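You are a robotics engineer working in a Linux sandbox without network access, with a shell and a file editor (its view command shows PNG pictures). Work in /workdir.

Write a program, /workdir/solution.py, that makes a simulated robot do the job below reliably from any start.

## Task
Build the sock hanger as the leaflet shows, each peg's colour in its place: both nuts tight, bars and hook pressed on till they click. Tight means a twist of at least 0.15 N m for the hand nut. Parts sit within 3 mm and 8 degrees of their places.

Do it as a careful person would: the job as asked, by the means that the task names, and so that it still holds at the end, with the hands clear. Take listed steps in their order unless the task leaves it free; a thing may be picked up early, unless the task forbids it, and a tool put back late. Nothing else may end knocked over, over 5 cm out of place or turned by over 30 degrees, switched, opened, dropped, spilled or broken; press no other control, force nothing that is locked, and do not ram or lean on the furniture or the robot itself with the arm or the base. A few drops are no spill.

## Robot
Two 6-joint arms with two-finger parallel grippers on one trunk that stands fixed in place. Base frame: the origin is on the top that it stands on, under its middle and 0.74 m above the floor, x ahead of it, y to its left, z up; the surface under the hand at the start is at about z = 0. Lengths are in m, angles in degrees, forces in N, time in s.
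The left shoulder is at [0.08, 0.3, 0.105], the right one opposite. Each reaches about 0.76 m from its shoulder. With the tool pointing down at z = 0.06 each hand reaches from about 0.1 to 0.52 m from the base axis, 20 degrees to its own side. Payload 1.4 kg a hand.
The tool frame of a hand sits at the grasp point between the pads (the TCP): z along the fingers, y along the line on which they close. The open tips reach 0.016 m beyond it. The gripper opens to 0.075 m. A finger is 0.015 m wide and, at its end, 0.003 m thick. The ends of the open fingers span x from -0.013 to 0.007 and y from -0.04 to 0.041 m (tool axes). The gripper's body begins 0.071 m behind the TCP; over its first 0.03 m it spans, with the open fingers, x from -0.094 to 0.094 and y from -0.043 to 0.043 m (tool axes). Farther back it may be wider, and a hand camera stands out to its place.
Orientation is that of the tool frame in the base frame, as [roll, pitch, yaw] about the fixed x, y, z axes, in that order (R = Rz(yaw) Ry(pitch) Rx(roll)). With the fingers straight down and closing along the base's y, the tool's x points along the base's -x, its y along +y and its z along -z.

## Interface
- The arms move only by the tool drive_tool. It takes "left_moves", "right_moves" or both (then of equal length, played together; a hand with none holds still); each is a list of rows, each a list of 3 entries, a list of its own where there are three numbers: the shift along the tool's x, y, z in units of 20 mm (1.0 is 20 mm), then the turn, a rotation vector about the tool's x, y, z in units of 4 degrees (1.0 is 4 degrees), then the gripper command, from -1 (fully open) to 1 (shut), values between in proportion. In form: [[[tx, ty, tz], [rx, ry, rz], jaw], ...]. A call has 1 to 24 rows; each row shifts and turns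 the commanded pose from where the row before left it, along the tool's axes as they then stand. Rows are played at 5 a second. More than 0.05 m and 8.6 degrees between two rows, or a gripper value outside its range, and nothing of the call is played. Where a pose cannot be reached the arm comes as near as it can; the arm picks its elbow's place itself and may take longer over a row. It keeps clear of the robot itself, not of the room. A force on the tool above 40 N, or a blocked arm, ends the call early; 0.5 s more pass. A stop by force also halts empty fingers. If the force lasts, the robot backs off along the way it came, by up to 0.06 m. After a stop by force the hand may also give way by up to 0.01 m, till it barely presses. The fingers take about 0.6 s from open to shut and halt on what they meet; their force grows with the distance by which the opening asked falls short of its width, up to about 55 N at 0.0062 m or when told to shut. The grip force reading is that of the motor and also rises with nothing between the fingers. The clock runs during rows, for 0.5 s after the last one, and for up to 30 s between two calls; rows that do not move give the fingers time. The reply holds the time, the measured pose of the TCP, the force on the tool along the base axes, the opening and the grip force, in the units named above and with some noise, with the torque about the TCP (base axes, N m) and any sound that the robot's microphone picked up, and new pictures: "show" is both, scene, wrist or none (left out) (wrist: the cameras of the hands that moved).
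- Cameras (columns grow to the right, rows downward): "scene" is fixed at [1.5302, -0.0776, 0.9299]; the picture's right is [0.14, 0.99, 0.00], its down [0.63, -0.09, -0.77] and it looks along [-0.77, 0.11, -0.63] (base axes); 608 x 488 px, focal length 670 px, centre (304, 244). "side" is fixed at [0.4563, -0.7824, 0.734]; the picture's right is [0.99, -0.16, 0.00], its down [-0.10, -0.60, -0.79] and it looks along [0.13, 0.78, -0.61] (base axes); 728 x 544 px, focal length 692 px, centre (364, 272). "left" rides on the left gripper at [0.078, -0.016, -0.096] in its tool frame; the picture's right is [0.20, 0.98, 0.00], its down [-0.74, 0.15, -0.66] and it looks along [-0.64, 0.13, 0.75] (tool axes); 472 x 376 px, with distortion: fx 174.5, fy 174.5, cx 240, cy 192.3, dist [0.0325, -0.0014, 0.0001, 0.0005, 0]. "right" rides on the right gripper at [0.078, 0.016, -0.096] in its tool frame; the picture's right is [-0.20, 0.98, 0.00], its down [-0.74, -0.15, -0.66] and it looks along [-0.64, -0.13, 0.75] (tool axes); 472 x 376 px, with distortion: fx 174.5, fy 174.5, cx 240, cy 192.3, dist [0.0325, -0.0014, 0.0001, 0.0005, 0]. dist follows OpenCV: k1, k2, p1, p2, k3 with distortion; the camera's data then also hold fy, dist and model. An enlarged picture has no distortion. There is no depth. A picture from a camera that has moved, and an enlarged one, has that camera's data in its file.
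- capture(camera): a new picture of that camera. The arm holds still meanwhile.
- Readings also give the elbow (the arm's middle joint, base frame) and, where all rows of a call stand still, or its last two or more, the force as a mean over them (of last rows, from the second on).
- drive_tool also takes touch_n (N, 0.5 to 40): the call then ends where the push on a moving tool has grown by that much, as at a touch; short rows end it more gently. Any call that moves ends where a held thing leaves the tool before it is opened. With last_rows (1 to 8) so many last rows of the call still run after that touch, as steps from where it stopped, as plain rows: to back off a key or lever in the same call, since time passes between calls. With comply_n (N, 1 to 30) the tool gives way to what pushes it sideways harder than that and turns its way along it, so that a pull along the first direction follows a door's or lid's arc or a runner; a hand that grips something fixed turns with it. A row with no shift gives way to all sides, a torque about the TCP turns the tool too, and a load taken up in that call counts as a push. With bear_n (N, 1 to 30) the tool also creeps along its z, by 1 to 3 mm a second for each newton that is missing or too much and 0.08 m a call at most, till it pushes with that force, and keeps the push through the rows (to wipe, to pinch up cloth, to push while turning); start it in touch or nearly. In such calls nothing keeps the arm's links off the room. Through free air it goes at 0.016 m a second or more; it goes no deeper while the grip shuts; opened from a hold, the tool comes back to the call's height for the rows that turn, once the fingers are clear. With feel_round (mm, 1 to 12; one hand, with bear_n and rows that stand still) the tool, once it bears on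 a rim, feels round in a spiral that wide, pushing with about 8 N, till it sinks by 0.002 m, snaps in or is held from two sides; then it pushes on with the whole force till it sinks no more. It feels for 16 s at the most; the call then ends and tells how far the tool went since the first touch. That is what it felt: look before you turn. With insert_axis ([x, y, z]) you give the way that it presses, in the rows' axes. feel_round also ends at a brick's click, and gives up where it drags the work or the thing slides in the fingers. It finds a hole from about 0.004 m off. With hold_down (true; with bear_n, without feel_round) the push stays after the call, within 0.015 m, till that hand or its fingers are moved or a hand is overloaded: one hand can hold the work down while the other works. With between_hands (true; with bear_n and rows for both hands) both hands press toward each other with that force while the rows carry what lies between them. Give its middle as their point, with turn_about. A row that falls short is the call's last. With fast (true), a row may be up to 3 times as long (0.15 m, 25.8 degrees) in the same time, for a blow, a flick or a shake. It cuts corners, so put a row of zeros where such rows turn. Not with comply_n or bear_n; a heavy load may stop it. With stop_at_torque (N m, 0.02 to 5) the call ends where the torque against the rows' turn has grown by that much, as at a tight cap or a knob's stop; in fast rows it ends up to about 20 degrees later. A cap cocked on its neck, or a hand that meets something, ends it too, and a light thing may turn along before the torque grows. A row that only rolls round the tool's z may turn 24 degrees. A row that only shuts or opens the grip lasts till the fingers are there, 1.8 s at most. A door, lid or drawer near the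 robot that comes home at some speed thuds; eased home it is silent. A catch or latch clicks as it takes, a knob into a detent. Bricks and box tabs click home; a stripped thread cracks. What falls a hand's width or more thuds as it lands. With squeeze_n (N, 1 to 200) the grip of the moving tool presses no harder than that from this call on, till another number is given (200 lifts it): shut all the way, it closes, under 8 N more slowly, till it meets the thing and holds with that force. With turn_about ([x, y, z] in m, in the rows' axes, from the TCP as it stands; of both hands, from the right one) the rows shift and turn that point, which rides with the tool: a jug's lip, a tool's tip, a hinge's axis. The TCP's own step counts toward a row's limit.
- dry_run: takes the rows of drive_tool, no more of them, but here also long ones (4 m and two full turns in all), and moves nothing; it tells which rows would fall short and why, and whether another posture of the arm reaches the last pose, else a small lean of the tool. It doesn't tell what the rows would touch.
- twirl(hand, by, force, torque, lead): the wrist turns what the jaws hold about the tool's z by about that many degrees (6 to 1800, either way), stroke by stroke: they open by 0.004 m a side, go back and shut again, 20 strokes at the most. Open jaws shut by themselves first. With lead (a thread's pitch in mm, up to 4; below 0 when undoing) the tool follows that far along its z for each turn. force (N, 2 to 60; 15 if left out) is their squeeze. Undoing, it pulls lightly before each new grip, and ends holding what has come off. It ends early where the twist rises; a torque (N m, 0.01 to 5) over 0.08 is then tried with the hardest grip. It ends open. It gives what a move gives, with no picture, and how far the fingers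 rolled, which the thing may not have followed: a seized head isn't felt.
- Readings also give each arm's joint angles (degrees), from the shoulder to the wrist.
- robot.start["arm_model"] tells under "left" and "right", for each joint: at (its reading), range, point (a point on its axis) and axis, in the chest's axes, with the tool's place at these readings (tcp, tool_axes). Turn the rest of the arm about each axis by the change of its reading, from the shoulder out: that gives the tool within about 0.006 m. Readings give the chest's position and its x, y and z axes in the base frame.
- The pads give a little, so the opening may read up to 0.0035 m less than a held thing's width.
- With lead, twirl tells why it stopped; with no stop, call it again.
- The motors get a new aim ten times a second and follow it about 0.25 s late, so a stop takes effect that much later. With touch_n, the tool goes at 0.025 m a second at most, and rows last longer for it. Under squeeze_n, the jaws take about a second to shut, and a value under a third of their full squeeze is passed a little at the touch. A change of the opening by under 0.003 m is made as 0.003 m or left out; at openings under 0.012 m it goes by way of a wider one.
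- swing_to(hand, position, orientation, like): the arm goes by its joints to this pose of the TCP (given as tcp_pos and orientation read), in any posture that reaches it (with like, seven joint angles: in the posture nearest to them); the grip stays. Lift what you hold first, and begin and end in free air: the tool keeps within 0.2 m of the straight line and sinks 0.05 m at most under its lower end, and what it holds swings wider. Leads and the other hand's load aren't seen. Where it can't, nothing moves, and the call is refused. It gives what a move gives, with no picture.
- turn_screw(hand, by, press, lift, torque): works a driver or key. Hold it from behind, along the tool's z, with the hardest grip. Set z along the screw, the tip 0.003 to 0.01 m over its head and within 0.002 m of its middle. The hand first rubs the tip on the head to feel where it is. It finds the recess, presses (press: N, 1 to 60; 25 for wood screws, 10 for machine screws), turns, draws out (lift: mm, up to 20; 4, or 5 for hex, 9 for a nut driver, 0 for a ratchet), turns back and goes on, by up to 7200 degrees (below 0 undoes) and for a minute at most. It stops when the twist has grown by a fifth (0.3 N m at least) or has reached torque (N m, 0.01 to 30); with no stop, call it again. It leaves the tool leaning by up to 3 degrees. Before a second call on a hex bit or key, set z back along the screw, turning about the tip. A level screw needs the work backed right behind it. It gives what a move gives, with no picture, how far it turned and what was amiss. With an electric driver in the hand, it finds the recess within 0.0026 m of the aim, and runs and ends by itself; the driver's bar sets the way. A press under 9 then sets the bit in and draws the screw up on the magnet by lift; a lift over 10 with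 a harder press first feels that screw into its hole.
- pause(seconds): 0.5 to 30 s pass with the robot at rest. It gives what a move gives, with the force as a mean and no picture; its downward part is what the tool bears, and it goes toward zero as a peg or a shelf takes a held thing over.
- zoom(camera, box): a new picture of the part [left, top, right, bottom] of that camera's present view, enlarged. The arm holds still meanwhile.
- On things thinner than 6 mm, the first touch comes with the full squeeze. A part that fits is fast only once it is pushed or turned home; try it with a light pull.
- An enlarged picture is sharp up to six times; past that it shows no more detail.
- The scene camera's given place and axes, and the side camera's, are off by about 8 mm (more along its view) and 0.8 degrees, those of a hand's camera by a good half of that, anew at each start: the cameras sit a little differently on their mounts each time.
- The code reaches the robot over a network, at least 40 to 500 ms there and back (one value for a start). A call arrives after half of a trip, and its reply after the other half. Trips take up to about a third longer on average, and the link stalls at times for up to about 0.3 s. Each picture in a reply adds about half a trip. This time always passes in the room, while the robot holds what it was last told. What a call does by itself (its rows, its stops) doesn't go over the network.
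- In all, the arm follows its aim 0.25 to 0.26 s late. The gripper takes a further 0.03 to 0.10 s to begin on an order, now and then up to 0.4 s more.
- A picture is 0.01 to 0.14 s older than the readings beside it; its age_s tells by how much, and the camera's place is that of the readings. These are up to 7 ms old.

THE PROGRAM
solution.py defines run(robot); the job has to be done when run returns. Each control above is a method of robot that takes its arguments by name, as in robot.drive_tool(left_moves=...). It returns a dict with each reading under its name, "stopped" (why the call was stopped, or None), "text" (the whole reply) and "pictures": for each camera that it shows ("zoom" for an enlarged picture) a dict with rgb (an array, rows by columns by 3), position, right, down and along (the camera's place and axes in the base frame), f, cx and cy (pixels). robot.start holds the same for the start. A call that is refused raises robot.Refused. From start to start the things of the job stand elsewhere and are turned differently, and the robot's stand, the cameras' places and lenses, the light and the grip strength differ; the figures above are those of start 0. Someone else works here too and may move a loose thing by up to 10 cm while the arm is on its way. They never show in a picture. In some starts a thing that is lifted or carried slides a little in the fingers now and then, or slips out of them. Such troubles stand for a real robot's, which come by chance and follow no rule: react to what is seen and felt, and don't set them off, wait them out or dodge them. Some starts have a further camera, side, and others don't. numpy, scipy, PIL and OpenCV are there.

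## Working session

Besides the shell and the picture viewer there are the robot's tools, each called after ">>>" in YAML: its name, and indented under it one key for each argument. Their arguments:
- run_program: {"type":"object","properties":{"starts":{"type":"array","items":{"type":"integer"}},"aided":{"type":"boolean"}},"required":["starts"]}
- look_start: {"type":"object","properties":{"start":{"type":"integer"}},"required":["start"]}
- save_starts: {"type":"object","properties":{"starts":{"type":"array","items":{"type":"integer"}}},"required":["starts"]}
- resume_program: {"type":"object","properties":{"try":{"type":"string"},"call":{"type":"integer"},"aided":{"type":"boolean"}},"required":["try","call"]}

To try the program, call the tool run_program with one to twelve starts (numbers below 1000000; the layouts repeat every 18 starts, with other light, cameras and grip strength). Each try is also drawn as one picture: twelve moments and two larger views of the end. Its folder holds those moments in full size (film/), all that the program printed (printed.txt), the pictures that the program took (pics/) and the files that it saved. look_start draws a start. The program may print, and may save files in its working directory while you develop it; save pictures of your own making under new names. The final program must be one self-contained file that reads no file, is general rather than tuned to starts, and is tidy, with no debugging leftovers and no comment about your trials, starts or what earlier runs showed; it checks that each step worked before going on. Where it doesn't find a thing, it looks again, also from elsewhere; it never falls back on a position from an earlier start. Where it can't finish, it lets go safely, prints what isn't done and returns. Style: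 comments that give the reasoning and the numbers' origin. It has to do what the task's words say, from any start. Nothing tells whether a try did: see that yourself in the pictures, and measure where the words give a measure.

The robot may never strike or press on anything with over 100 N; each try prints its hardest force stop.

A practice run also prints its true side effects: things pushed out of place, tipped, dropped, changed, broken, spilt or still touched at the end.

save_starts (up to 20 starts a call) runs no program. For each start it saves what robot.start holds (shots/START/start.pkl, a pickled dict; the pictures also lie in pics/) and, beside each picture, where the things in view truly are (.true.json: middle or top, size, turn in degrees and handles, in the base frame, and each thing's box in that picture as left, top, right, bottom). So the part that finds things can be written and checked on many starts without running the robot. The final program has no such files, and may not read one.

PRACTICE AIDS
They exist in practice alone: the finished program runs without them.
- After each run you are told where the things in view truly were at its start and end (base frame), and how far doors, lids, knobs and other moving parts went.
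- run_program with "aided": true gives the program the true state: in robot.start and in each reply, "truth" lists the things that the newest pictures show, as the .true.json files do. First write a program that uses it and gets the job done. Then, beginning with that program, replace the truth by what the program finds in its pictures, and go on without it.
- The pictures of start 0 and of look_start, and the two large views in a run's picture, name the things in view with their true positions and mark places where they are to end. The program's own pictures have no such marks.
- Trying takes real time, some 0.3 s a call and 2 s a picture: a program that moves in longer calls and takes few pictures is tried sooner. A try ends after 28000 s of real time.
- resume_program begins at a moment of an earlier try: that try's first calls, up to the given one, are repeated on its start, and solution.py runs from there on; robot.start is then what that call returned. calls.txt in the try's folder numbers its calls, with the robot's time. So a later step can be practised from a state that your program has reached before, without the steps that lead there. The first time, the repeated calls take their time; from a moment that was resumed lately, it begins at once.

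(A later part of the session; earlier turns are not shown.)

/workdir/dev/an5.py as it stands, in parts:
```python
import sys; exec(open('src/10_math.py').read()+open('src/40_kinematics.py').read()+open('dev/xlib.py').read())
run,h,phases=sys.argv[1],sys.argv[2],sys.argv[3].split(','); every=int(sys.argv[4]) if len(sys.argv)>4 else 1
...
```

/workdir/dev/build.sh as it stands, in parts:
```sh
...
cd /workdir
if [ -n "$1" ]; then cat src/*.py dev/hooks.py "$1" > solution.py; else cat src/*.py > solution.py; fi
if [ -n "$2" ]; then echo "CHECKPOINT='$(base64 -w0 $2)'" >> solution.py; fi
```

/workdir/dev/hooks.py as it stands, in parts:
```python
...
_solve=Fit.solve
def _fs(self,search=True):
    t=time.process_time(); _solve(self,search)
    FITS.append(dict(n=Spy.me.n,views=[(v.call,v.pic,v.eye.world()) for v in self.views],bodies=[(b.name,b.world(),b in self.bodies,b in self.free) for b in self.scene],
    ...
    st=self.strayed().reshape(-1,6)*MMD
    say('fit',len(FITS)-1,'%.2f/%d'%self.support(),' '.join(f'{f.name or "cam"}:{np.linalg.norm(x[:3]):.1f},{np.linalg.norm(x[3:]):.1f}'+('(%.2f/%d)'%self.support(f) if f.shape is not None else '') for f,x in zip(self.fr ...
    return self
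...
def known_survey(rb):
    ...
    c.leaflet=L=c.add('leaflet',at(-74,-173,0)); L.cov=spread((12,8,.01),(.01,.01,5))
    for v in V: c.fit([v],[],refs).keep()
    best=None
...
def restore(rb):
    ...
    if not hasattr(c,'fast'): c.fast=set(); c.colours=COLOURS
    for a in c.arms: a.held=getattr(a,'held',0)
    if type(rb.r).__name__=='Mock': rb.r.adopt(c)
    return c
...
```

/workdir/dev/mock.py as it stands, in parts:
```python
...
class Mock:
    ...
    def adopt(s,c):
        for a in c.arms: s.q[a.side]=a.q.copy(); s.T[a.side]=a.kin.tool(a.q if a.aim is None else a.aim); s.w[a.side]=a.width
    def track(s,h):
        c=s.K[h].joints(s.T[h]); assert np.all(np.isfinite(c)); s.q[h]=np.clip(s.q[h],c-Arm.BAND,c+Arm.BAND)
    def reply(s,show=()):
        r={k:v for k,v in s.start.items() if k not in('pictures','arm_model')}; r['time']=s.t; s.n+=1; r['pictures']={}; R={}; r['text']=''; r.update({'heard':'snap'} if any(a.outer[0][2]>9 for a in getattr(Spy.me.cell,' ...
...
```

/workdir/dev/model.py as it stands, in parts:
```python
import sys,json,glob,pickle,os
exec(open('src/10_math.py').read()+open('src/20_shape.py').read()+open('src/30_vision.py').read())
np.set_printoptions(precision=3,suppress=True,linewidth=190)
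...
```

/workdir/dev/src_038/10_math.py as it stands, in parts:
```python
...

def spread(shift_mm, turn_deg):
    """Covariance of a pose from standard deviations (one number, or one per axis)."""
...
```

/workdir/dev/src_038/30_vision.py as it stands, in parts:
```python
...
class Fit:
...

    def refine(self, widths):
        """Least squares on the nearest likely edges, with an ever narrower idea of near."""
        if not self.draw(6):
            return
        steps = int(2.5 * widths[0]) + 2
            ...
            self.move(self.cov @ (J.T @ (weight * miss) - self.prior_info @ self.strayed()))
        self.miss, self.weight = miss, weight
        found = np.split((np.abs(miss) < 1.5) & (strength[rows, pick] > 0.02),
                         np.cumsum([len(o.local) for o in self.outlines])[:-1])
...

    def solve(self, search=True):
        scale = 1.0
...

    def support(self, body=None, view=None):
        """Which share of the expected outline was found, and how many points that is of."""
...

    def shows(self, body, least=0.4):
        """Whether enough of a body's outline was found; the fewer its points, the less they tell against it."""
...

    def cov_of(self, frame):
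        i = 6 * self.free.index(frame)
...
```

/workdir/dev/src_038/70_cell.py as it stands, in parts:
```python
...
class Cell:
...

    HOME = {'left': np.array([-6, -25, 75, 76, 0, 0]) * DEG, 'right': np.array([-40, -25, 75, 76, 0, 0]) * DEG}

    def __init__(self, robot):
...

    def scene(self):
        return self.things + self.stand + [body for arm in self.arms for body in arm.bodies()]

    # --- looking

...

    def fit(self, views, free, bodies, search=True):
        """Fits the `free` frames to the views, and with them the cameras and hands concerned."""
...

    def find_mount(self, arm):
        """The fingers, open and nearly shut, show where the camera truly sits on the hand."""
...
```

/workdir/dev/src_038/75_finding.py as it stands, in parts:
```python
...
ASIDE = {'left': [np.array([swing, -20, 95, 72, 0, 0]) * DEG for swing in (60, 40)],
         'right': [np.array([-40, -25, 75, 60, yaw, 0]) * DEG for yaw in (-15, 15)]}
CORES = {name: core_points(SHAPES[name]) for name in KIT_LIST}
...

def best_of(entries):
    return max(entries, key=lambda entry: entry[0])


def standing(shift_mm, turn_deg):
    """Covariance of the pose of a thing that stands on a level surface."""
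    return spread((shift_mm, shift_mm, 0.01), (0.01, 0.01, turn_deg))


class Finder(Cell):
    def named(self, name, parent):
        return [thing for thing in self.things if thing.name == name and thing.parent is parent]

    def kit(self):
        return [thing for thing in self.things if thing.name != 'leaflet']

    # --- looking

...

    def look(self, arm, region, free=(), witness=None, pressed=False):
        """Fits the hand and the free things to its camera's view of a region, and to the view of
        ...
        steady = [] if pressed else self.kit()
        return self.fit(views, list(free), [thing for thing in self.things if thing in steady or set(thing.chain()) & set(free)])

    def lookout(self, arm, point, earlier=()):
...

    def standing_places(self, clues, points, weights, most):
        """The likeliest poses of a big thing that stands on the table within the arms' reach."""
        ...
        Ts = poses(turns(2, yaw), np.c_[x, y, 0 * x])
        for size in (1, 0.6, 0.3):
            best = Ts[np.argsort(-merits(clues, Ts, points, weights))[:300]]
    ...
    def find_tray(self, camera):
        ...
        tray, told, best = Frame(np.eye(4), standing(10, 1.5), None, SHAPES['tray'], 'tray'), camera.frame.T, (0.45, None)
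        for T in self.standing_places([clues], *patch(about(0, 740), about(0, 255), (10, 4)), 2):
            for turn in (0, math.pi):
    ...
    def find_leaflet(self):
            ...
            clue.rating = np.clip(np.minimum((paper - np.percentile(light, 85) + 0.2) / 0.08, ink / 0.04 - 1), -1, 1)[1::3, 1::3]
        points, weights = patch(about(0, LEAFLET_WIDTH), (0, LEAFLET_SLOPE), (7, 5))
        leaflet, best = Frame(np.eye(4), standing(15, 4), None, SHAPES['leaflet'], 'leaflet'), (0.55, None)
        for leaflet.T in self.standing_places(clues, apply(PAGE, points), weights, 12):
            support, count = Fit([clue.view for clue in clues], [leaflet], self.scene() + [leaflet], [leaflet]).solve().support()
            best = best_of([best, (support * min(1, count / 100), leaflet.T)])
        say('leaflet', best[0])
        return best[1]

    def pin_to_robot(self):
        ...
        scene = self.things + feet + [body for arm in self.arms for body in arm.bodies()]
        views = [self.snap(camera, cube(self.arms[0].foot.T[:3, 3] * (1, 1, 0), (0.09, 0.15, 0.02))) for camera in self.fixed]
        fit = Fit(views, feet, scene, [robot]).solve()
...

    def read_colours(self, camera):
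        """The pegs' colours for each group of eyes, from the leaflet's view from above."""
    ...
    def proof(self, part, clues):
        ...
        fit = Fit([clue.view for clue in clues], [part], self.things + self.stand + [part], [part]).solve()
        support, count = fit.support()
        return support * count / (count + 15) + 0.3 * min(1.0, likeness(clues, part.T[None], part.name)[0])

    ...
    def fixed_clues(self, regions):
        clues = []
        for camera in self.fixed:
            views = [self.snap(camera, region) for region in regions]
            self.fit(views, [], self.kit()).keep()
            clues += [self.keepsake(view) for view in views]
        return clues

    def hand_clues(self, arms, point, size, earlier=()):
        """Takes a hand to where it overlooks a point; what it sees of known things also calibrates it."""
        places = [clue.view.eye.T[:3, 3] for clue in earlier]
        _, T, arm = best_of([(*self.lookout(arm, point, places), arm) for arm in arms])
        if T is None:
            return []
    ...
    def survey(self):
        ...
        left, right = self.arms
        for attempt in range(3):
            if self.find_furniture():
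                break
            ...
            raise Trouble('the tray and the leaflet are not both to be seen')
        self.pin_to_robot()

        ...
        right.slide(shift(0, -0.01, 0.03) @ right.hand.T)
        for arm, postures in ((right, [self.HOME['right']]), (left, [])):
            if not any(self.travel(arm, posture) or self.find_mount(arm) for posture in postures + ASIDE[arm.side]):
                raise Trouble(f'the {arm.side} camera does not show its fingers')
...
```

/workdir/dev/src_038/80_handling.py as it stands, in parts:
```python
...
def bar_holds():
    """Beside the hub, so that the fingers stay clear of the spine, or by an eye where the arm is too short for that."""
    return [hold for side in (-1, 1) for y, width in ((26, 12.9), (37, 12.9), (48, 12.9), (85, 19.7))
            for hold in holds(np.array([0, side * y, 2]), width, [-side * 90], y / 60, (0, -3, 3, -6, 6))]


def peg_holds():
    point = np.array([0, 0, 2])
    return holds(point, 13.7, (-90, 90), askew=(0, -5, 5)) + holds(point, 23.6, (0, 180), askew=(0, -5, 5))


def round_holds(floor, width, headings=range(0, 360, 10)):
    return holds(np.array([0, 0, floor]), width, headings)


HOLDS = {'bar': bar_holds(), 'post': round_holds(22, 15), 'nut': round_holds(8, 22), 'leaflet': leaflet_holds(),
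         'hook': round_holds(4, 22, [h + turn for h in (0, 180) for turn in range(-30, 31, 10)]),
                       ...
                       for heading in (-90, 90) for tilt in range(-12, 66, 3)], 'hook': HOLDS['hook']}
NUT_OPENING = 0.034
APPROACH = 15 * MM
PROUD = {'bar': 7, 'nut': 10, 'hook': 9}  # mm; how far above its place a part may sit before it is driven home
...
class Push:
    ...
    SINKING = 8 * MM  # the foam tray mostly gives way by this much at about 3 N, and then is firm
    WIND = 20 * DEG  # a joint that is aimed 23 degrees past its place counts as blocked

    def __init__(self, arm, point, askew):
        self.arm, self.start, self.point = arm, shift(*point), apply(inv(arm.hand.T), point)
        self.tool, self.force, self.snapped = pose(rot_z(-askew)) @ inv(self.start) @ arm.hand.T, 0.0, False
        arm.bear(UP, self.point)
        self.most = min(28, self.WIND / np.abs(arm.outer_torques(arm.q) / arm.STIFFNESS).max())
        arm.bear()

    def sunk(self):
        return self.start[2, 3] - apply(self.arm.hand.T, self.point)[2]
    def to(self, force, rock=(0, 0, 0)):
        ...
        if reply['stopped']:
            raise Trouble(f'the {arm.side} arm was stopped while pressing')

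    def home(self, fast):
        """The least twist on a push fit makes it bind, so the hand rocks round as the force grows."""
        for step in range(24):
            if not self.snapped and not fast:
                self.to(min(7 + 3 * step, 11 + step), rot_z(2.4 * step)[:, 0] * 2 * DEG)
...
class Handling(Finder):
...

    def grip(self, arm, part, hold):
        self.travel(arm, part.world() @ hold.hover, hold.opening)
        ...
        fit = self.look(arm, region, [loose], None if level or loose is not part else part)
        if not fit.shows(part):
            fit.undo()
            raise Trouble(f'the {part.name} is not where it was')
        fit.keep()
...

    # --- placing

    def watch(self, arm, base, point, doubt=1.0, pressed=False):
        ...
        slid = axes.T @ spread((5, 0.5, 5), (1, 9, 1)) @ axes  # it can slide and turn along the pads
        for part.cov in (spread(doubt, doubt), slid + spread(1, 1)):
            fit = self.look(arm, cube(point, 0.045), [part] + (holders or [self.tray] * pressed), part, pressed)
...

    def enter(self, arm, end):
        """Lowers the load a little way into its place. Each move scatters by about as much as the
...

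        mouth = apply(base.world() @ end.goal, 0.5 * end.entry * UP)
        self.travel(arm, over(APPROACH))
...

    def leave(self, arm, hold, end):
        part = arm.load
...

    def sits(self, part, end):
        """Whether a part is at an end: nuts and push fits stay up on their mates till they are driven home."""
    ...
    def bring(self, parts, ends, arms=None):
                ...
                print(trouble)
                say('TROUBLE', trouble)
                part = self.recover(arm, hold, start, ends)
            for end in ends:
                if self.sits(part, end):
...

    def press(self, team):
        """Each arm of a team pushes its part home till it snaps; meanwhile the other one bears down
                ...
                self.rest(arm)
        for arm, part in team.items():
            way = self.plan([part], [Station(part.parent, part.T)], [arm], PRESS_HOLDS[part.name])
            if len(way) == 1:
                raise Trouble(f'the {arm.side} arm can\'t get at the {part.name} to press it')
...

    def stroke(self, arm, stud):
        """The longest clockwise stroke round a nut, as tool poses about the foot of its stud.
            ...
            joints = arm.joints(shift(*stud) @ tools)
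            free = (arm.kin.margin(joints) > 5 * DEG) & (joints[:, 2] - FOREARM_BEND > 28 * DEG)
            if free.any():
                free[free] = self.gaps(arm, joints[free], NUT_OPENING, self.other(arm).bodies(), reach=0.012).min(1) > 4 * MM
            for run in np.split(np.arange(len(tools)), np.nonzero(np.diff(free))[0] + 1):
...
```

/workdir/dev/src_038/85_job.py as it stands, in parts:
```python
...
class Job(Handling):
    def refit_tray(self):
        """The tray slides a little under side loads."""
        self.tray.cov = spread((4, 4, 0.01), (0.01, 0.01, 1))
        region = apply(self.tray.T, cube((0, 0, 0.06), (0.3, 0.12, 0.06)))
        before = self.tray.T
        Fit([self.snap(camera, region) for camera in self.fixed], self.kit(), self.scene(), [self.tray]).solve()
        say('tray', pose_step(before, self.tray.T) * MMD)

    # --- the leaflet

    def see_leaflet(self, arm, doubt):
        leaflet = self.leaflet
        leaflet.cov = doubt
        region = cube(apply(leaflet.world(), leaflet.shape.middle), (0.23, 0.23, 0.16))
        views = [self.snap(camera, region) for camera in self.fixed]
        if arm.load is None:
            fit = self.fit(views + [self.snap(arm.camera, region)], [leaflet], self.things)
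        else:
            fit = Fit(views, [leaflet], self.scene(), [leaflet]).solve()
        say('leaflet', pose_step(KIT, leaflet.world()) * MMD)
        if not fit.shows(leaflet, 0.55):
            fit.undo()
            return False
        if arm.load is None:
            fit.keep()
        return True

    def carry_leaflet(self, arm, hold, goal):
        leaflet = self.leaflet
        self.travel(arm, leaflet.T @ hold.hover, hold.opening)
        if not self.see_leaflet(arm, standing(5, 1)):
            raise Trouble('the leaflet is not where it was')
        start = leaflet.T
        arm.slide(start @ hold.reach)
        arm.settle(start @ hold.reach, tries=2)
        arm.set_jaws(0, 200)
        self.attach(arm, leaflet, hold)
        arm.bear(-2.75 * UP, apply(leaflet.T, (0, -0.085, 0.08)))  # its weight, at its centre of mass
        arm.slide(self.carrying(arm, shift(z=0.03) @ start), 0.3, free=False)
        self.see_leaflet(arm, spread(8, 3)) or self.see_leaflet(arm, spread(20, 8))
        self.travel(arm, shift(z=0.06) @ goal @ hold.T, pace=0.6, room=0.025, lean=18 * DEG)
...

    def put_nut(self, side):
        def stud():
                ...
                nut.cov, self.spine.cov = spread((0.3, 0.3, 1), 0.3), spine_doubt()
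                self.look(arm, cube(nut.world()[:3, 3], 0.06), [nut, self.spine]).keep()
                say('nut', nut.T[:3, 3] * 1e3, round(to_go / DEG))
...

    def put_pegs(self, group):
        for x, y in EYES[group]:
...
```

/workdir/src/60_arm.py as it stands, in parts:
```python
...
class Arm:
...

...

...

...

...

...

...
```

View /workdir/start0/pics/000_scene.png

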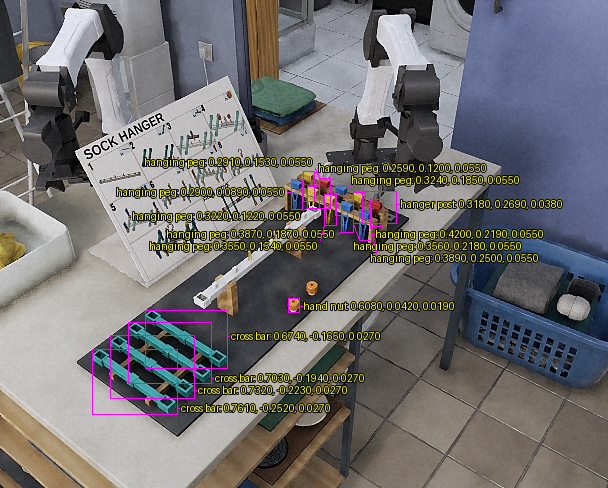

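```bash
cd /workdir; cat > dev/ed.py <<'E'
class Ed:
    def __init__(s,p): s.p='/workdir/'+p; s.s=open(s.p).read()
    def rep(s,a,b,n=1):
        assert s.s.count(a)==n,(a,s.s.count(a)); s.s=s.s.replace(a,b); return s
    def between(s,a,b,new):
        assert s.s.count(a)==1,(a,s.s.count(a)); i=s.s.index(a); j=s.s.index(b,i+1) if b else len(s.s); s.s=s.s[:i]+new+s.s[j:]; return s
    def save(s): open(s.p,'w').write(s.s)
E
python3 - <<'E'
import sys; sys.path.insert(0,'/workdir/dev')
from ed import Ed
e=Ed('src/60_arm.py')
e.between('    def swing(self, aim):','    def took(self','''    def swing(self, aim):
        """Sets the joints' aim outright, whatever it was before."""
        T = self.kin.tool(aim)
        reply = self.robot.swing_to(hand=self.side, position=T[:3, 3].tolist(), like=self.kin.to_reading(aim),
                                    orientation=Rotation.from_matrix(T[:3, :3]).as_euler('xyz', degrees=True).tolist())
        self.aim = aim
        return self.took(reply)

    def regain_aim(self):
        """Rows start from the aim, so a lost one is set anew; failing that, it is close to the readings."""
        if self.aim is None:
            with contextlib.suppress(self.robot.Refused):
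                self.swing(self.aim_for(self.q))
        if self.aim is None:
            self.aim = self.aim_for(self.q)

''')
e.rep('''        reply = self.swing(self.aim_for(self.reading_for(true, way), way))
''','''        try:
            reply = self.swing(self.aim_for(self.reading_for(true, way), way))
        except self.robot.Refused as refusal:
            raise Trouble(f'the {self.side} arm would not move ({refusal})')
''')
e.between('    def doubt(self):','    def tool_reading','''    def trust(self, cov):
        self.cov = cov
        self.place()

''')
e.save()

e=Ed('src/30_vision.py')
e.between('    def solve(self, search=True):','    def support(','''    def solve(self, tries=1):
        """Further tries start from poses drawn at random, and the one that finds most edges counts."""
        results = []
        for attempt in range(tries):
            if attempt:
                self.undo()
                self.move(np.linalg.cholesky(self.prior_cov) @ self.random.standard_normal(len(self.prior_cov)))
            scale = 1.0
            while self.search(scale) > 14 and scale > 0.05:
                scale *= 0.35
            self.refine((4, 3, 2.5, 2))
            self.refine((2, 1.5, 1.2, 1, 1))
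            results.append((self.rating(), [frame.T for frame in self.free], self.cov, self.matched))
        _, Ts, self.cov, self.matched = best_of(results)
        for frame, T in zip(self.free, Ts):
            frame.T = T
        return self

''')
e.between('    def shows(self, body, least=0.4):','    def cov_of','''    def rating(self):
        support, count = self.support()
        return support * count / (count + 15)

    def shows(self, body=None, least=0.4, view=None):
        """Whether enough of an outline was found; the fewer its points, the less they tell against it."""
        support, count = self.support(body, view)
        return support > least - 1 / math.sqrt(count + 1)

    def agrees(self):
        """A right fit finds 0.6 to 0.9 of the outlines in each view, and a wrong one 0.45 at most."""
        return all(self.shows(least=0.55, view=view) for view in self.views)

''')
e.rep("        self.miss, self.weight = miss, weight\n","")
e.rep('''    def refine(self, widths):
        """Least squares on the nearest likely edges, with an ever narrower idea of near."""
        if not self.draw(6):''','''    def refine(self, widths):
        """Least squares on the nearest likely edges, with an ever narrower idea of near."""
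        self.matched = {}
        if not self.draw(6):''')
e.save()

e=Ed('src/10_math.py')
e.rep('''def spread(shift_mm''','''def best_of(entries):
    return max(entries, key=lambda entry: entry[0])


def spread(shift_mm''')
e.s=e.s.rstrip('\n')+'''


def standing(shift_mm, turn_deg):
    """Covariance of the pose of a thing that stands on a level surface."""
    return spread((shift_mm, shift_mm, 0.01), (0.01, 0.01, turn_deg))


'''
e.save()

e=Ed('src/70_cell.py')
e.rep("""    HOME = {'left': np.array([-6, -25, 75, 76, 0, 0]) * DEG, 'right': np.array([-40, -25, 75, 76, 0, 0]) * DEG}
""","""    # Postures in which an arm is well out of the other one's way.
    HOME = {'left': np.array([-6, -25, 75, 76, 0, 0]) * DEG, 'right': np.array([-45, 20, 55, 80, 0, 0]) * DEG}
""")
e.rep('''    def scene(self):''','''    def kit(self):
        return [thing for thing in self.things if thing.name != 'leaflet']

    def scene(self):''')
e.between('    def fit(self, views, free, bodies, search=True):','    def find_mount','''    def refit_tray(self):
        """The tray slides a little under side loads, and more if something catches on it."""
        region = apply(self.tray.T, cube((0, 0, 0.06), (0.3, 0.12, 0.06)))
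        views = [self.snap(camera, region) for camera in self.fixed]
        for doubt, tries in ((4, 1), (15, 4), (40, 6)):
            self.tray.cov = standing(doubt, doubt / 4)
            fit = Fit(views, self.kit(), self.scene(), [self.tray]).solve(tries)
            say('tray', pose_step(fit.priors[0], self.tray.T) * MMD)
            if fit.agrees():
                return
            fit.undo()

    def fit(self, views, free, bodies):
        """Fits the `free` frames to the views, and with them the cameras and hands concerned. If the views
        don't bear that out, it tries harder, then looks whether the tray has slid, then doubts the hands."""
        eyes = [view.eye for view in views]
        arms = {arm: arm.cov for arm in self.arms if any(arm.hand in frame.chain() for frame in eyes + bodies)}
        free = [arm.hand for arm in arms] + [camera.frame for camera in self.fixed if camera.frame in eyes] + free
        unsure = any(np.trace(arm.hand.cov[:3, :3]) > (8 * MM) ** 2 for arm in arms)
        for attempt in range(unsure, 4 if arms else 2):
            if attempt == 2:
                self.refit_tray()
            if attempt == 3:
                views = views + [self.snap(arm.camera) for arm in arms if arm.camera.frame in eyes]
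                for arm in arms:
                    arm.trust(arm.cov + arm.FIRST_COV)
            fit = Fit(views, bodies, self.scene(), free).solve(5 if attempt else 1)
            if fit.agrees():
                return fit
            fit.undo()
        for arm, cov in arms.items():
            arm.trust(cov)
        return fit

    def keep(self, fit):
        """Takes what a fit shows of the hands and the fixed cameras into their calibration. Small
        faults in the shapes don't average out, so no fit is trusted beyond some tenths of a millimetre."""
        for arm in self.arms:
            if fit.agrees() and arm.hand in fit.free:
                info = np.linalg.inv(fit.cov_of(arm.hand) + spread(0.25, 0.1)) + 0.02 * np.linalg.inv(arm.hand.cov)
                arm.learn_place(fit.priors[fit.free.index(arm.hand)], np.linalg.inv(info))
        for camera in self.fixed:
            if fit.agrees() and camera.frame in fit.free:
                camera.frame.cov = fit.cov_of(camera.frame) + spread((0.3, 0.3, 1), 0.02)

''')
e.save()

e=Ed('src/75_finding.py')
e.between('def best_of(entries):','class Finder(Cell):','')
e.between('    def kit(self):','    # --- looking','')
e.between('    def standing_places(','        for size in (1, 0.6, 0.3):','''    def standing_places(self, clues, face, size, counts, most):
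        """The likeliest poses of a big thing that stands on the table within the arms' reach and
        turns an oblong face to the camera."""
        points, weights = patch(*size, counts)
        points, clues = apply(face, points), [clues]
        x, y, yaw = np.reshape(np.meshgrid(np.arange(0.1, 0.8, 0.03), np.arange(-0.6, 0.7, 0.03), np.arange(0, 360, 8) * DEG), (3, -1))
        Ts = poses(turns(2, yaw), np.c_[x, y, 0 * x])
        Ts = Ts[np.sum((Ts @ face)[:, :3, 2] * unit(clues[0].view.eye.T[:3, 3] - Ts[:, :3, 3]), 1) > 0.15]
''')
e.rep("self.standing_places([clues], *patch(about(0, 740), about(0, 255), (10, 4)), 2)","self.standing_places(clues, np.eye(4), (about(0, 740), about(0, 255)), (10, 4), 2)")
e.between("        points, weights = patch(about(0, LEAFLET_WIDTH)","        say('leaflet', best[0])",'''        leaflet, best = Frame(np.eye(4), standing(15, 4), None, SHAPES['leaflet'], 'leaflet'), (0.55, None)
        for clue in clues:
            for leaflet.T in self.standing_places(clue, PAGE, (about(0, LEAFLET_WIDTH), (0, LEAFLET_SLOPE)), (7, 5), 10):
                support, count = Fit([clue.view for clue in clues], [leaflet], self.scene() + [leaflet], [leaflet]).solve().support()
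                best = best_of([best, (support * min(1, count / 100), leaflet.T)])
''')
e.between("        views = [self.snap(camera, cube(self.arms[0].foot","    def read_colours",'''        for camera in self.fixed:
            view = self.snap(camera, cube(self.arms[0].foot.T[:3, 3] * (1, 1, 0), (0.09, 0.15, 0.02)))
            fit = Fit([view], feet, scene, [robot]).solve(4)
            say('pin', *fit.support(), fit.strayed() * MMD)
            if fit.rating() > 0.3:
                break
            fit.undo()
        for frame in [self.tray, self.leaflet] + [camera.frame for camera in self.fixed]:
            frame.T = fit.priors[0] @ inv(robot.T) @ frame.T

''')
e.rep('''        support, count = fit.support()
        return support * count / (count + 15) + 0.3''','''        return fit.rating() + 0.3''')
e.rep("            self.fit(views, [], self.kit()).keep()\n","            self.keep(self.fit(views, [], self.kit()))\n")
e.rep("        self.fit(views, [], self.kit()).keep()\n","        self.keep(self.fit(views, [], self.kit()))\n")
e.between("        for attempt in range(3):\n            if self.find_furniture","        self.pin_to_robot()",'''        for posture in (left.joints(shift(z=0.04) @ left.hand.T), self.HOME['left'], None):
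            if self.find_furniture():
                break
            if posture is None:
                raise Trouble('the tray and the leaflet are not both to be seen')
            self.travel(left, posture)
''')
e.rep('''        for arm, postures in ((right, [self.HOME['right']]), (left, [])):
            if not any(self.travel(arm, posture) or self.find_mount(arm) for posture in postures + ASIDE[arm.side]):''','''        for arm in (right, left):
            if not any(self.travel(arm, posture) or self.find_mount(arm) for posture in ASIDE[arm.side]):''')
e.rep("""[np.array([-40, -25, 75, 60, yaw, 0]) * DEG for yaw in (-15, 15)]}""","""[np.array([-40, -25, 75, pitch, yaw, 0]) * DEG for pitch, yaw in ((76, 0), (60, -15), (60, 15))]}""")
e.save()

e=Ed('src/85_job.py')
e.between('    def refit_tray(self):','    # --- the leaflet','')
e.rep('''        if arm.load is None:
            fit.keep()
''','''        self.keep(fit)
''')
e.rep("self.look(arm, cube(nut.world()[:3, 3], 0.06), [nut, self.spine]).keep()","self.keep(self.look(arm, cube(nut.world()[:3, 3], 0.06), [nut, self.spine]))")
e.save()
E
grep -n "keep()" src/*.py
```

```text
src/80_handling.py:235:        fit.keep()
src/80_handling.py:238:        self.look(arm, region).keep()
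src/80_handling.py:282:        self.watch(arm, base, mouth, 2.5).keep()
src/80_handling.py:288:                self.watch(arm, base, mouth).keep()
src/80_handling.py:324:        fit.keep()
```

```bash
cd /workdir; python3 - <<'E'
import sys; sys.path.insert(0,'/workdir/dev')
from ed import Ed
e=Ed('src/70_cell.py')
e.between('    def fit(self, views, free, bodies):','    def find_mount','''    def fit(self, views, free, bodies, attempts=4):
        """Fits the `free` frames to the views, and with them the cameras and hands concerned. If the views
        don't bear that out, it tries harder, then looks whether the tray has slid, then doubts the hands."""
        eyes = [view.eye for view in views]
        arms = {arm: arm.cov for arm in self.arms if any(arm.hand in frame.chain() for frame in eyes + bodies)}
        free = [arm.hand for arm in arms] + [camera.frame for camera in self.fixed if camera.frame in eyes] + free
        unsure = any(np.trace(arm.hand.cov[:3, :3]) > (8 * MM) ** 2 for arm in arms)
        for attempt in range(unsure, attempts if arms else 2):
            if attempt == 2:
                self.refit_tray()
            if attempt == 3:
                views = views + [self.snap(arm.camera) for arm in arms if arm.camera.frame in eyes]
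                for arm in arms:
                    arm.trust(arm.cov + arm.FIRST_COV)
            fit = Fit(views, bodies, self.scene(), free).solve(5 if attempt else 1)
            if fit.agrees():
                return fit
            fit.undo()
        for arm, cov in arms.items():
            arm.trust(cov)
        return fit

    def keep(self, fit, body=None, least=0.4):
        """Undoes a fit that is not borne out or doesn't show the body. Else the hands and the fixed cameras
        are calibrated by it, though not beyond some tenths of a millimetre, as the shapes have their faults."""
        if not (fit.agrees() and fit.shows(body, least)):
            fit.undo()
            return False
        for arm in self.arms:
            if arm.hand in fit.free:
                info = np.linalg.inv(fit.cov_of(arm.hand) + spread(0.25, 0.1)) + 0.02 * np.linalg.inv(arm.hand.cov)
                arm.learn_place(fit.priors[fit.free.index(arm.hand)], np.linalg.inv(info))
        for camera in self.fixed:
            if camera.frame in fit.free:
                camera.frame.cov = fit.cov_of(camera.frame) + spread((0.3, 0.3, 1), 0.02)
        return True

''')
e.save()

e=Ed('src/75_finding.py')
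e.rep("def look(self, arm, region, free=(), witness=None, pressed=False):","def look(self, arm, region, free=(), witness=None, pressed=False, attempts=4):")
e.rep("""        return self.fit(views, list(free), [thing for thing in self.things if thing in steady or set(thing.chain()) & set(free)])
""","""        bodies = [thing for thing in self.things if thing in steady or set(thing.chain()) & set(free)]
        return self.fit(views, list(free), bodies, attempts)
""")
e.save()

e=Ed('src/60_arm.py')
e.rep('''    def torques(self, q):''','''    def strength(self, q, point):
        """How hard a point of the tool can press down. A joint that is aimed 23 degrees past its place
        counts as blocked, and the robot stops at 40 N, which its reading reaches some newtons early."""
        levers = self.kin.jacobian(q, apply(self.kin.tool(q), point))[2]
        return min(34.0, 20 * DEG / np.abs(levers / self.STIFFNESS).max())

    def torques(self, q):''')
e.save()

e=Ed('src/80_handling.py')
e.rep('''    return [hold for side in (-1, 1) for y, width in ((26, 12.9), (37, 12.9), (48, 12.9), (85, 19.7))
            for hold in holds(np.array([0, side * y, 2]), width, [-side * 90], y / 60, (0, -3, 3, -6, 6))]
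''','''    return [hold for side in (-1, 1) for y, width, askew in ((26, 12.9, 6), (37, 12.9, 6), (48, 12.9, 6), (85, 19.7, 12))
            for hold in holds(np.array([0, side * y, 2]), width, [-side * 90], y / 60, range(-askew, askew + 1, 3))]
''')
e.between('def peg_holds():','def round_holds','''def peg_holds():
    """The flatter the fingers, the more a pull on them bends the wrist, which wedges the peg in its slot."""
    point = np.array([0, 0, 2])
    out = holds(point, 13.7, (-90, 90), askew=(0, -5, 5)) + holds(point, 23.6, (0, 180), askew=(0, -5, 5))
    for hold in out:
        hold.cost += 0.6 * max(0.0, 121 - lean_of(hold.T) / DEG)
    return out


''')
e.between('''    WIND = 20 * DEG''','    def sunk(self):','''
    def __init__(self, arm, point, askew):
        self.arm, self.start, self.point = arm, shift(*point), apply(inv(arm.hand.T), point)
        self.tool, self.force, self.snapped = pose(rot_z(-askew)) @ inv(self.start) @ arm.hand.T, 0.0, False
        self.most = arm.strength(arm.q, self.point)

''')
e.rep('''            raise Trouble(f'the {arm.side} arm was stopped while pressing')
''','''            self.most = max(15, 0.93 * self.force)
''')
e.rep("        for step in range(24):\n            if not self.snapped","        for step in range(28):\n            if not self.snapped")
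e.between('    def grip(self, arm, part, hold):','    # --- placing','''    def grip(self, arm, part, hold, squeeze=200):
        self.travel(arm, part.world() @ hold.hover, hold.opening)
        region = cube((part.world() @ hold.T)[:3, 3], 0.06)
        loose = part if part.parent is self.tray else self.spine
        level = lean_of(part.T) < 0.5 * DEG
        loose.cov = spine_doubt() if loose is not part else spread((2, 2, 0.5), (0.3, 0.3, 1.5)) if level else spread(2, 3)
        if not self.keep(self.look(arm, region, [loose], None if level or loose is not part else part), part):
            raise Trouble(f'the {part.name} is not where it was')
        T = part.world() @ hold.reach
        arm.slide(shift(z=5 * MM) @ T)
        self.keep(self.look(arm, region, attempts=2))
        arm.settle(T)
        say('  grip', (arm.hand.T - T)[:3, 3] @ KIT[:3, :3] * 1e3)
        arm.set_jaws(0, squeeze)
        if not -4.2 * MM < arm.width - hold.width < 3 * MM:  # the pads give by up to 3.5 mm
            raise Trouble(f'the jaws did not close on the {part.name}')

    def take(self, arm, start, hold, light=8):
        """A peg can wedge in its slot and take the tray along. So it is drawn out in a grip so light that it
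        can turn between the pads, and by stages; if the hand stays behind, it is let down again."""
        part, stages = start.part, (0.018, 0.036) if start.entry > 0.03 else ()
        self.grip(arm, part, hold, light if stages else 200)
        self.attach(arm, part, hold)
        T = arm.hand.T
        for height in stages:
            arm.slide(shift(z=height) @ T)
            say('  lift', height, (arm.hand.T - T)[:3, 3] @ KIT[:3, :3] * 1e3, pose_step(T, arm.hand.T)[3:] / DEG, arm.force)
            if np.linalg.norm(pose_step(T, arm.hand.T)[3:]) > 4 * DEG:
                arm.slide(T, 0.3, free=False)
                self.detach(arm, start.base)
                raise Trouble(f'the {part.name} sticks in its slot')
        arm.slide(shift(z=start.rise) @ T)
        if stages:
            arm.set_jaws(0, 200)

''')
e.between("        for part.cov in (spread(doubt, doubt), slid + spread(1, 1)):","    def enter(",'''        for part.cov, attempts in ((spread(doubt, doubt), 1), (slid + spread(1, 1), 2 if pressed else 4)):
            fit = self.look(arm, cube(point, 0.045), [part] + (holders or [self.tray] * pressed), part, pressed, attempts)
            if fit.agrees() and fit.shows(part, 0.6):
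                return fit
            fit.undo()
        raise Trouble(f'the {part.name} is not seen in the hand')

''')
e.between("        mouth = apply(base.world() @ end.goal, 0.5 * end.entry * UP)","    def leave(",'''        def peck():
            """Where the load is seen to get. The joints trail by about as much as it is to go in, so the aim is
            lowered till the hand has come down, and again if the load is seen to stick in the very mouth."""
            for depth in (7, 11, 15):
                arm.nudge(over(-depth * MM), free=False)
                read = stands()
                if stands()[2] < -3.5 * MM or depth == 15:
                    fit = self.watch(arm, base, mouth, pressed=True)
                    seen = stands()
                    say('  peck', depth, read * 1e3, 'seen', seen * 1e3, pose_step(base.world() @ end.goal, part.world())[3:] / DEG, 'base', pose_step(fit.priors[-1], fit.free[-1].T) * MMD)
                    fit.undo()
                    if not -3.5 * MM < seen[2] < -0.7 * MM:
                        break
            return seen

        mouth = apply(base.world() @ end.goal, 0.5 * end.entry * UP)
        self.travel(arm, over(APPROACH))
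        self.keep(self.watch(arm, base, mouth, 2.5))
        if end.entry == 0:
            return arm.slide(over(-MM), 0.3, free=False)
        for attempt in range(16):
            arm.nudge(over(7 * MM))
            if attempt % 4 == 0 or part.name in COLOURS:
                self.keep(self.watch(arm, base, mouth))
            say('  over', stands() * 1e3, 'aside', aside * 1e3, 'roll', round(rot_log(self.spine.T[:3, :3])[0] / DEG, 1))
            seen = peck()
            if seen[2] < -3 * MM:
                break
            aside -= np.clip(seen[:2], -3 * MM, 3 * MM) * max(0.6 - 0.1 * attempt, 0.3)
        else:
            raise Trouble(f'the {part.name} did not go in')
        rest = seen[2] + end.entry - end.drop
        if rest > 10 * MM:
            arm.slide(self.carrying(arm, end.world()), 0.3, free=False)
        elif rest > MM:
            arm.nudge(shift(z=-rest) @ arm.hand.T, free=False)
        say('  down', pose_step(base.world() @ end.goal, part.world()) * MMD, arm.force)

''')
e.between("        if not fit.shows(part):\n            fit.undo()\n            raise Trouble(f'the {part.name} is not where it was left')","    def sits(",'''        if not self.keep(fit, part):
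            raise Trouble(f'the {part.name} is not where it was left')

''')
e.rep('''                say('TROUBLE', trouble)
                part = self.recover''','''                say('TROUBLE', trouble)
                hold.cost += 2  # so that the same mishap isn't met again and again
                part = self.recover''')
e.between("    def press(self, team):","        try:\n            for arm, part in team.items():\n                self.grip",'''    def press_hold(self, arm, part):
        """A hold in which the arm is at ease and strong."""
        def cost(hold):
            strain = self.full_strain(arm, Station(part.parent, part.T, -APPROACH, part=part), hold, [])
            if strain == math.inf:
                return strain
            return strain + hold.cost - 0.5 * arm.strength(arm.joints(part.world() @ hold.T), inv(hold.T)[:3, 3])

        best, hold = min(((cost(hold), hold) for hold in PRESS_HOLDS[part.name]), key=lambda entry: entry[0])
        if best == math.inf:
            raise Trouble(f'the {arm.side} arm can\\'t get at the {part.name} to press it')
        say('press', arm.side, part.name, tilt(hold.T)[:2], round(best, 1), arm.strength(arm.joints(part.world() @ hold.T), inv(hold.T)[:3, 3]))
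        return hold

    def press(self, team):
        """Each arm of a team pushes its part home till it snaps; meanwhile the other one bears down
        a little as a counterweight."""
        pushes, holds = {}, {arm: self.press_hold(arm, part) for arm, part in team.items()}
        for arm in self.arms:
            if arm not in team:
                self.rest(arm)
''')
e.rep('''            free = (arm.kin.margin(joints) > 5 * DEG) & (joints[:, 2] - FOREARM_BEND > 28 * DEG)
''','''            free = (arm.kin.margin(joints) > 5 * DEG) & (joints[:, 2] - FOREARM_BEND > 28 * DEG)
            free &= arm.kin.margin(arm.joints(shift(*stud + NUT_HOVER * UP) @ tools)) > DEG
''')
e.rep("NUT_OPENING = 0.034\n","NUT_OPENING, NUT_HOVER = 0.034, 0.025\n")
e.save()

e=Ed('src/85_job.py')
e.between("        say('leaflet', pose_step(KIT, leaflet.world()) * MMD)","    def carry_leaflet",'''        say('leaflet', pose_step(KIT, leaflet.world()) * MMD)
        return self.keep(fit, leaflet, 0.55)

''')
e.between("    def put_nut(self, side):","    def put_pegs",'''    def tighten(self, nut):
        """Runs a nut down in a light grip, counting the turns, and then twists it in a hard one till the
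        wrist feels twice the twist that is asked for. The pads hold about 0.01 N m for each newton."""
        def stud():
            return shift(*apply(self.spine.world(), (math.copysign(STUD * MM, nut.T[0, 3]), 0, 0)))

        stroke, arm = max(((self.stroke(arm, stud()[:3, 3]), arm) for arm in self.arms), key=lambda pair: len(pair[0]))
        if len(stroke) < 8:
            raise Trouble('neither arm can turn the nut')
        to_go, stops, squeeze = (nut.T[2, 3] / MM - PLATE - 0.3) * 2 * math.pi, '', 40  # the pitch is 1 mm
        self.rest(self.other(arm))
        self.travel(arm, shift(z=NUT_HOVER) @ stud() @ stroke[0], NUT_OPENING)
        try:
            for count in range(int(10 * 360 / (3 * len(stroke)))):
                if count % 5 == 0 or stops:
                    nut.cov, self.spine.cov = spread((0.3, 0.3, 1), 0.3), spine_doubt()
                    self.keep(self.look(arm, cube(nut.world()[:3, 3], 0.06), [nut, self.spine]))
                    say('nut', nut.T[:3, 3] * 1e3, round(to_go / DEG))
                if to_go > 0:
                    turned, _ = self.turn(arm, stud() @ stroke, 15, 1.25)
                else:
                    turned, stopped = self.turn(arm, stud() @ stroke, squeeze, 0.8, stop_at_torque=0.3)
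                    stops += 'x' if stopped else '-'
                    squeeze += 5 * (to_go < -200 * DEG and not stopped)
                    if stops.endswith('xx') or stops.count('x') == 3:
                        return self.fast.add(nut)
                to_go -= turned
                nut.T[2, 3] = max(PLATE * MM, nut.T[2, 3] - turned / (2 * math.pi) * MM)
        finally:
            self.back_off(arm, NUT_OPENING)
            self.refit_tray()

    def put_nut(self, side):
        ends = stations(self.spine, places(side * STUD, 0, PLATE, ANY_TURN), STUD_HEIGHT - PLATE, [10])
        nut = self.bring(self.named('nut', self.tray), ends)
        for attempt in range(3):
            try:
                self.tighten(nut)
            except Trouble as trouble:
                print(trouble)
                say('TROUBLE', trouble)
            if nut in self.fast:
                return
        raise Trouble('the nut did not get tight')

''')
e.save()

e=Ed('dev/hooks.py')
e.rep("def _fs(self,search=True):\n    t=time.process_time(); _solve(self,search)","def _fs(self,tries=1):\n    t=time.process_time(); _solve(self,tries)")
e.rep("say('fit',len(FITS)-1,'%.2f/%d'%self.support(),","say('fit',len(FITS)-1,'%.2f/%d'%self.support()+('' if self.agrees() else ' BAD'+str([round(self.support(None,v)[0],2) for v in self.views]))+(' x%d'%tries if tries>1 else ''),")
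e.rep("for v in V: c.fit([v],[],refs).keep()","for v in V: c.keep(c.fit([v],[],refs))")
e.rep("    for a in c.arms: a.held=getattr(a,'held',0)\n","""    for a in c.arms:
        a.held=getattr(a,'held',0)
        if not hasattr(a,'lag_var'): a.lag,a.lag_var,a.seen_at,a.strayed=a.LAG.copy(),np.tile(0.3*a.BAND,(2,1))**2,a.q,0.0
""")
e.save()
e=Ed('dev/mock.py')
e.rep("c-Arm.BAND,c+Arm.BAND","c-Arm.LAG[1],c-Arm.LAG[0]")
e.save()
E
export OMP_NUM_THREADS=1 OPENBLAS_NUM_THREADS=1; dev/build.sh dev/e25.py; time python3 dev/mock.py 2 2>&1 | tail -8 | cut -c1-200; grep "plan\|press \|TROUB" /tmp/trace.txt | cut -c1-170
```

```text
    return self.fit(views, list(free), bodies, attempts)
           ~~~~~~~~^^^^^^^^^^^^^^^^^^^^^^^^^^^^^^^^^^^^^
  File "solution.py", line 1181, in fit
    return fit
           ^^^
UnboundLocalError: cannot access local variable 'fit' where it is not associated with a value

mock ok: calls 40 pictures 14 time 58 cpu 6.9
[5 8s] plan leaflet 2.5 6 [('left', [-80.0, -176.0, 0.0], (71, 19)), ('left', [-735.0, 197.0, 0.0], (71, 67))]
[28 41s] plan nut 1.3 193 [('left', [-30.0, 100.0, 8.0], (41, 10)), ('left', [0.0, -100.0, 8.0], (41, 10))]
real	0m7.629s
user	0m7.308s
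sys	0m0.257s
```

```bash
cd /workdir; python3 - <<'E'
import sys; sys.path.insert(0,'/workdir/dev')
from ed import Ed
e=Ed('src/70_cell.py')
e.rep("for attempt in range(unsure, attempts if arms else 2):","for attempt in range(attempts if arms else 2):")
e.rep(".solve(5 if attempt else 1)",".solve(5 if attempt or unsure else 1)")
e.save()
E
export OMP_NUM_THREADS=1 OPENBLAS_NUM_THREADS=1; dev/build.sh dev/e25.py; time python3 dev/mock.py 2 2>&1 | tail -8 | cut -c1-200; grep "plan\|press \|TROUB" /tmp/trace.txt | cut -c1-170
```

```text
  File "solution.py", line 2380, in <lambda>
    ('bars', self.press_bars), ('post', self.put_post), ('nut1', lambda: self.put_nut(1)), ('nut2', lambda: self.put_nut(-1)),
                                                                         ~~~~~~~~~~~~^^^
  File "solution.py", line 2360, in put_nut
    raise Trouble('the nut did not get tight')
Trouble: the nut did not get tight

mock ok: calls 254 pictures 102 time 267 cpu 32.0
[5 8s] plan leaflet 2.5 6 [('left', [-80.0, -176.0, 0.0], (71, 19)), ('left', [-735.0, 197.0, 0.0], (71, 67))]
[28 41s] plan nut 1.3 193 [('left', [-30.0, 100.0, 8.0], (41, 10)), ('left', [0.0, -100.0, 8.0], (41, 10))]
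[52 74s] plan bar 2.6 28 [('right', [223.0, 0.0, 20.0], (53, 90)), ('right', [-135.0, 0.0, 91.0], (53, 90))]
[72 91s] plan bar 3.0 38 [('right', [264.0, 0.0, 20.0], (56, 90)), ('right', [-80.0, 0.0, 91.0], (56, 90))]
[92 109s] plan bar 3.7 74 [('right', [305.0, 0.0, 20.0], (56, 90)), ('right', [80.0, 0.0, 91.0], (56, 90))]
[112 126s] plan bar 5.4 102 [('right', [346.0, 0.0, 20.0], (56, 90)), ('right', [135.0, -0.0, 91.0], (56, 90))]
[132 143s] press right bar (42, 90) -7.4 29.083250042031466
[132 143s] press left bar (3, 90) -14.0 34.0
[170 179s] press right bar (36, 90) -10.2 33.50763493343104
[191 201s] press right bar (30, 90) -11.7 34.0
[211 218s] plan post 1.6 96 [('left', [-335.0, 55.0, 8.0], (50, 60)), ('left', [0.0, 0.0, 89.0], (50, -30))]
[233 244s] plan nut 2.9 364 [('right', [-0.0, -100.0, 8.0], (47, 70)), ('right', [38.0, 0.0, 105.0], (47, 90))]
[254 266s] TROUBLE neither arm can turn the nut
[254 266s] TROUBLE neither arm can turn the nut
[254 266s] TROUBLE neither arm can turn the nut
real	0m32.653s
user	0m32.406s
sys	0m0.241s
```

```bash
cd /workdir; python3 - <<'E'
import sys; sys.path.insert(0,'/workdir/dev')
from ed import Ed
e=Ed('src/80_handling.py')
e.rep("def stroke(self, arm, stud):","def stroke(self, arm, nut, stud):")
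e.rep("NUT_OPENING, self.other(arm).bodies(), reach=0.012)","NUT_OPENING, [nut] + self.other(arm).bodies(), reach=0.012)")
e.save()
e=Ed('src/85_job.py')
e.rep("self.stroke(arm, stud()[:3, 3])","self.stroke(arm, nut, stud()[:3, 3])")
e.save()
E
grep "plan bar" runs/038_start2/trace.txt | tail -4 | cut -c1-150; python3 dev/snaps.py 038 | cut -c1-150
export OMP_NUM_THREADS=1 OPENBLAS_NUM_THREADS=1; dev/build.sh dev/e25.py; time python3 dev/mock.py 2 2>&1 | tail -3 | cut -c1-200; grep "plan\|press \|TROUB" /tmp/trace.txt | tail -n +11| cut -c1-250
```

```text
[161 200s] plan bar 8.2 12 [('right', [135.0, 1.0, 90.0], (51, 90)), ('right', [135.0, 1.0, 90.0], (51, 90))]
[161 200s] plan bar 8.3 40 [('left', [-136.0, 1.0, 89.0], (12, 98)), ('left', [-136.0, 1.0, 89.0], (12, 98))]
[204 248s] plan bar 7.5 12 [('right', [80.0, 0.0, 90.0], (42, 91)), ('right', [80.0, 0.0, 90.0], (42, 91))]
[227 265s] plan bar 6.3 12 [('right', [-79.0, -0.0, 89.0], (33, 92)), ('right', [-79.0, -0.0, 89.0], (33, 92))]
0 
1 
2 bR51:15(7) bL12:10(4) bR42:13(5) bR33:22(14) hL52:19(12)
3 bR45:18(10) bL12:20(12) bR39:20(12) bR30:20(12) hL56:!20 hL56:!21 hL56:!21
4 bR51:23(15) bL3:14(6) bR42:18(10) bR33:13(5)
5 
6 bR48:25(17) bL12:24(16) bR42:25(17) bR33:26(18)
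8 bR45:19(11) bL6:15(7) bR39:18(10) bR30:25(17)
9 
10 
11 bL9:25(17) bR48:!24 bR48:24(22) stop bR42:20(12) bR33:10(4) hL53:!20 hL53:20(14)
14 
[619 679s] checkpoint end
[619 679s] cpu 0
mock ok: calls 619 pictures 246 time 679 cpu 86.4
[211 218s] plan post 1.6 96 [('left', [-335.0, 55.0, 8.0], (50, 60)), ('left', [0.0, 0.0, 89.0], (50, -30))]
[233 244s] plan nut 2.9 364 [('right', [-0.0, -100.0, 8.0], (47, 70)), ('right', [38.0, 0.0, 105.0], (47, 90))]
[270 291s] plan nut 3.1 168 [('left', [30.0, 100.0, 8.0], (50, -10)), ('left', [-38.0, 0.0, 105.0], (50, 10))]
[309 350s] plan blue 15.1 189 [('left', [-272.0, 0.0, 76.0], (71, 0)), ('left', [135.0, 82.0, 106.0], (71, 0))]
[333 375s] plan blue 3.0 81 [('right', [-228.0, -92.0, 76.0], (44, 90)), ('right', [135.0, -82.0, 106.0], (44, 90))]
[359 406s] plan blue 3.2 190 [('right', [-228.0, 46.0, 76.0], (50, 90)), ('right', [-135.0, -82.0, 106.0], (50, 90))]
[383 428s] plan blue 3.7 196 [('left', [-228.0, 92.0, 76.0], (44, 90)), ('left', [-135.0, 82.0, 106.0], (44, 90))]
[408 455s] plan yellow 7.0 160 [('right', [-272.0, -92.0, 76.0], (59, 90)), ('right', [80.0, 82.0, 127.0], (59, 90))]
[434 485s] plan yellow 2.9 120 [('right', [-228.0, -46.0, 76.0], (41, 90)), ('right', [80.0, -82.0, 106.0], (41, 90))]
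[458 508s] plan yellow 3.0 194 [('right', [-228.0, 0.0, 76.0], (41, 90)), ('right', [-80.0, -82.0, 106.0], (41, 90))]
[482 530s] plan yellow 4.7 159 [('right', [-272.0, 46.0, 76.0], (50, 90)), ('right', [-80.0, 82.0, 106.0], (50, 90))]
[506 553s] plan red 3.5 31 [('right', [-272.0, -46.0, 76.0], (59, 90)), ('right', [170.0, 0.0, 92.0], (59, 90))]
[530 576s] plan red 4.1 242 [('left', [-272.0, 92.0, 76.0], (44, 90)), ('left', [-170.0, 0.0, 92.0], (44, 90))]
[555 601s] plan leaflet 2.5 8 [('left', [-735.0, 197.0, 0.0], (71, 67)), ('left', [-80.0, -176.0, 0.0], (71, 19))]
[578 636s] plan hook 3.3 86 [('left', [-335.0, -85.0, 8.0], (50, -20)), ('left', [0.0, 0.0, 139.0], (50, -20))]
[598 658s] press left hook (47, -30) -14.3 32.39053627879786
real	1m27.131s
user	1m26.628s
sys	0m0.484s
```

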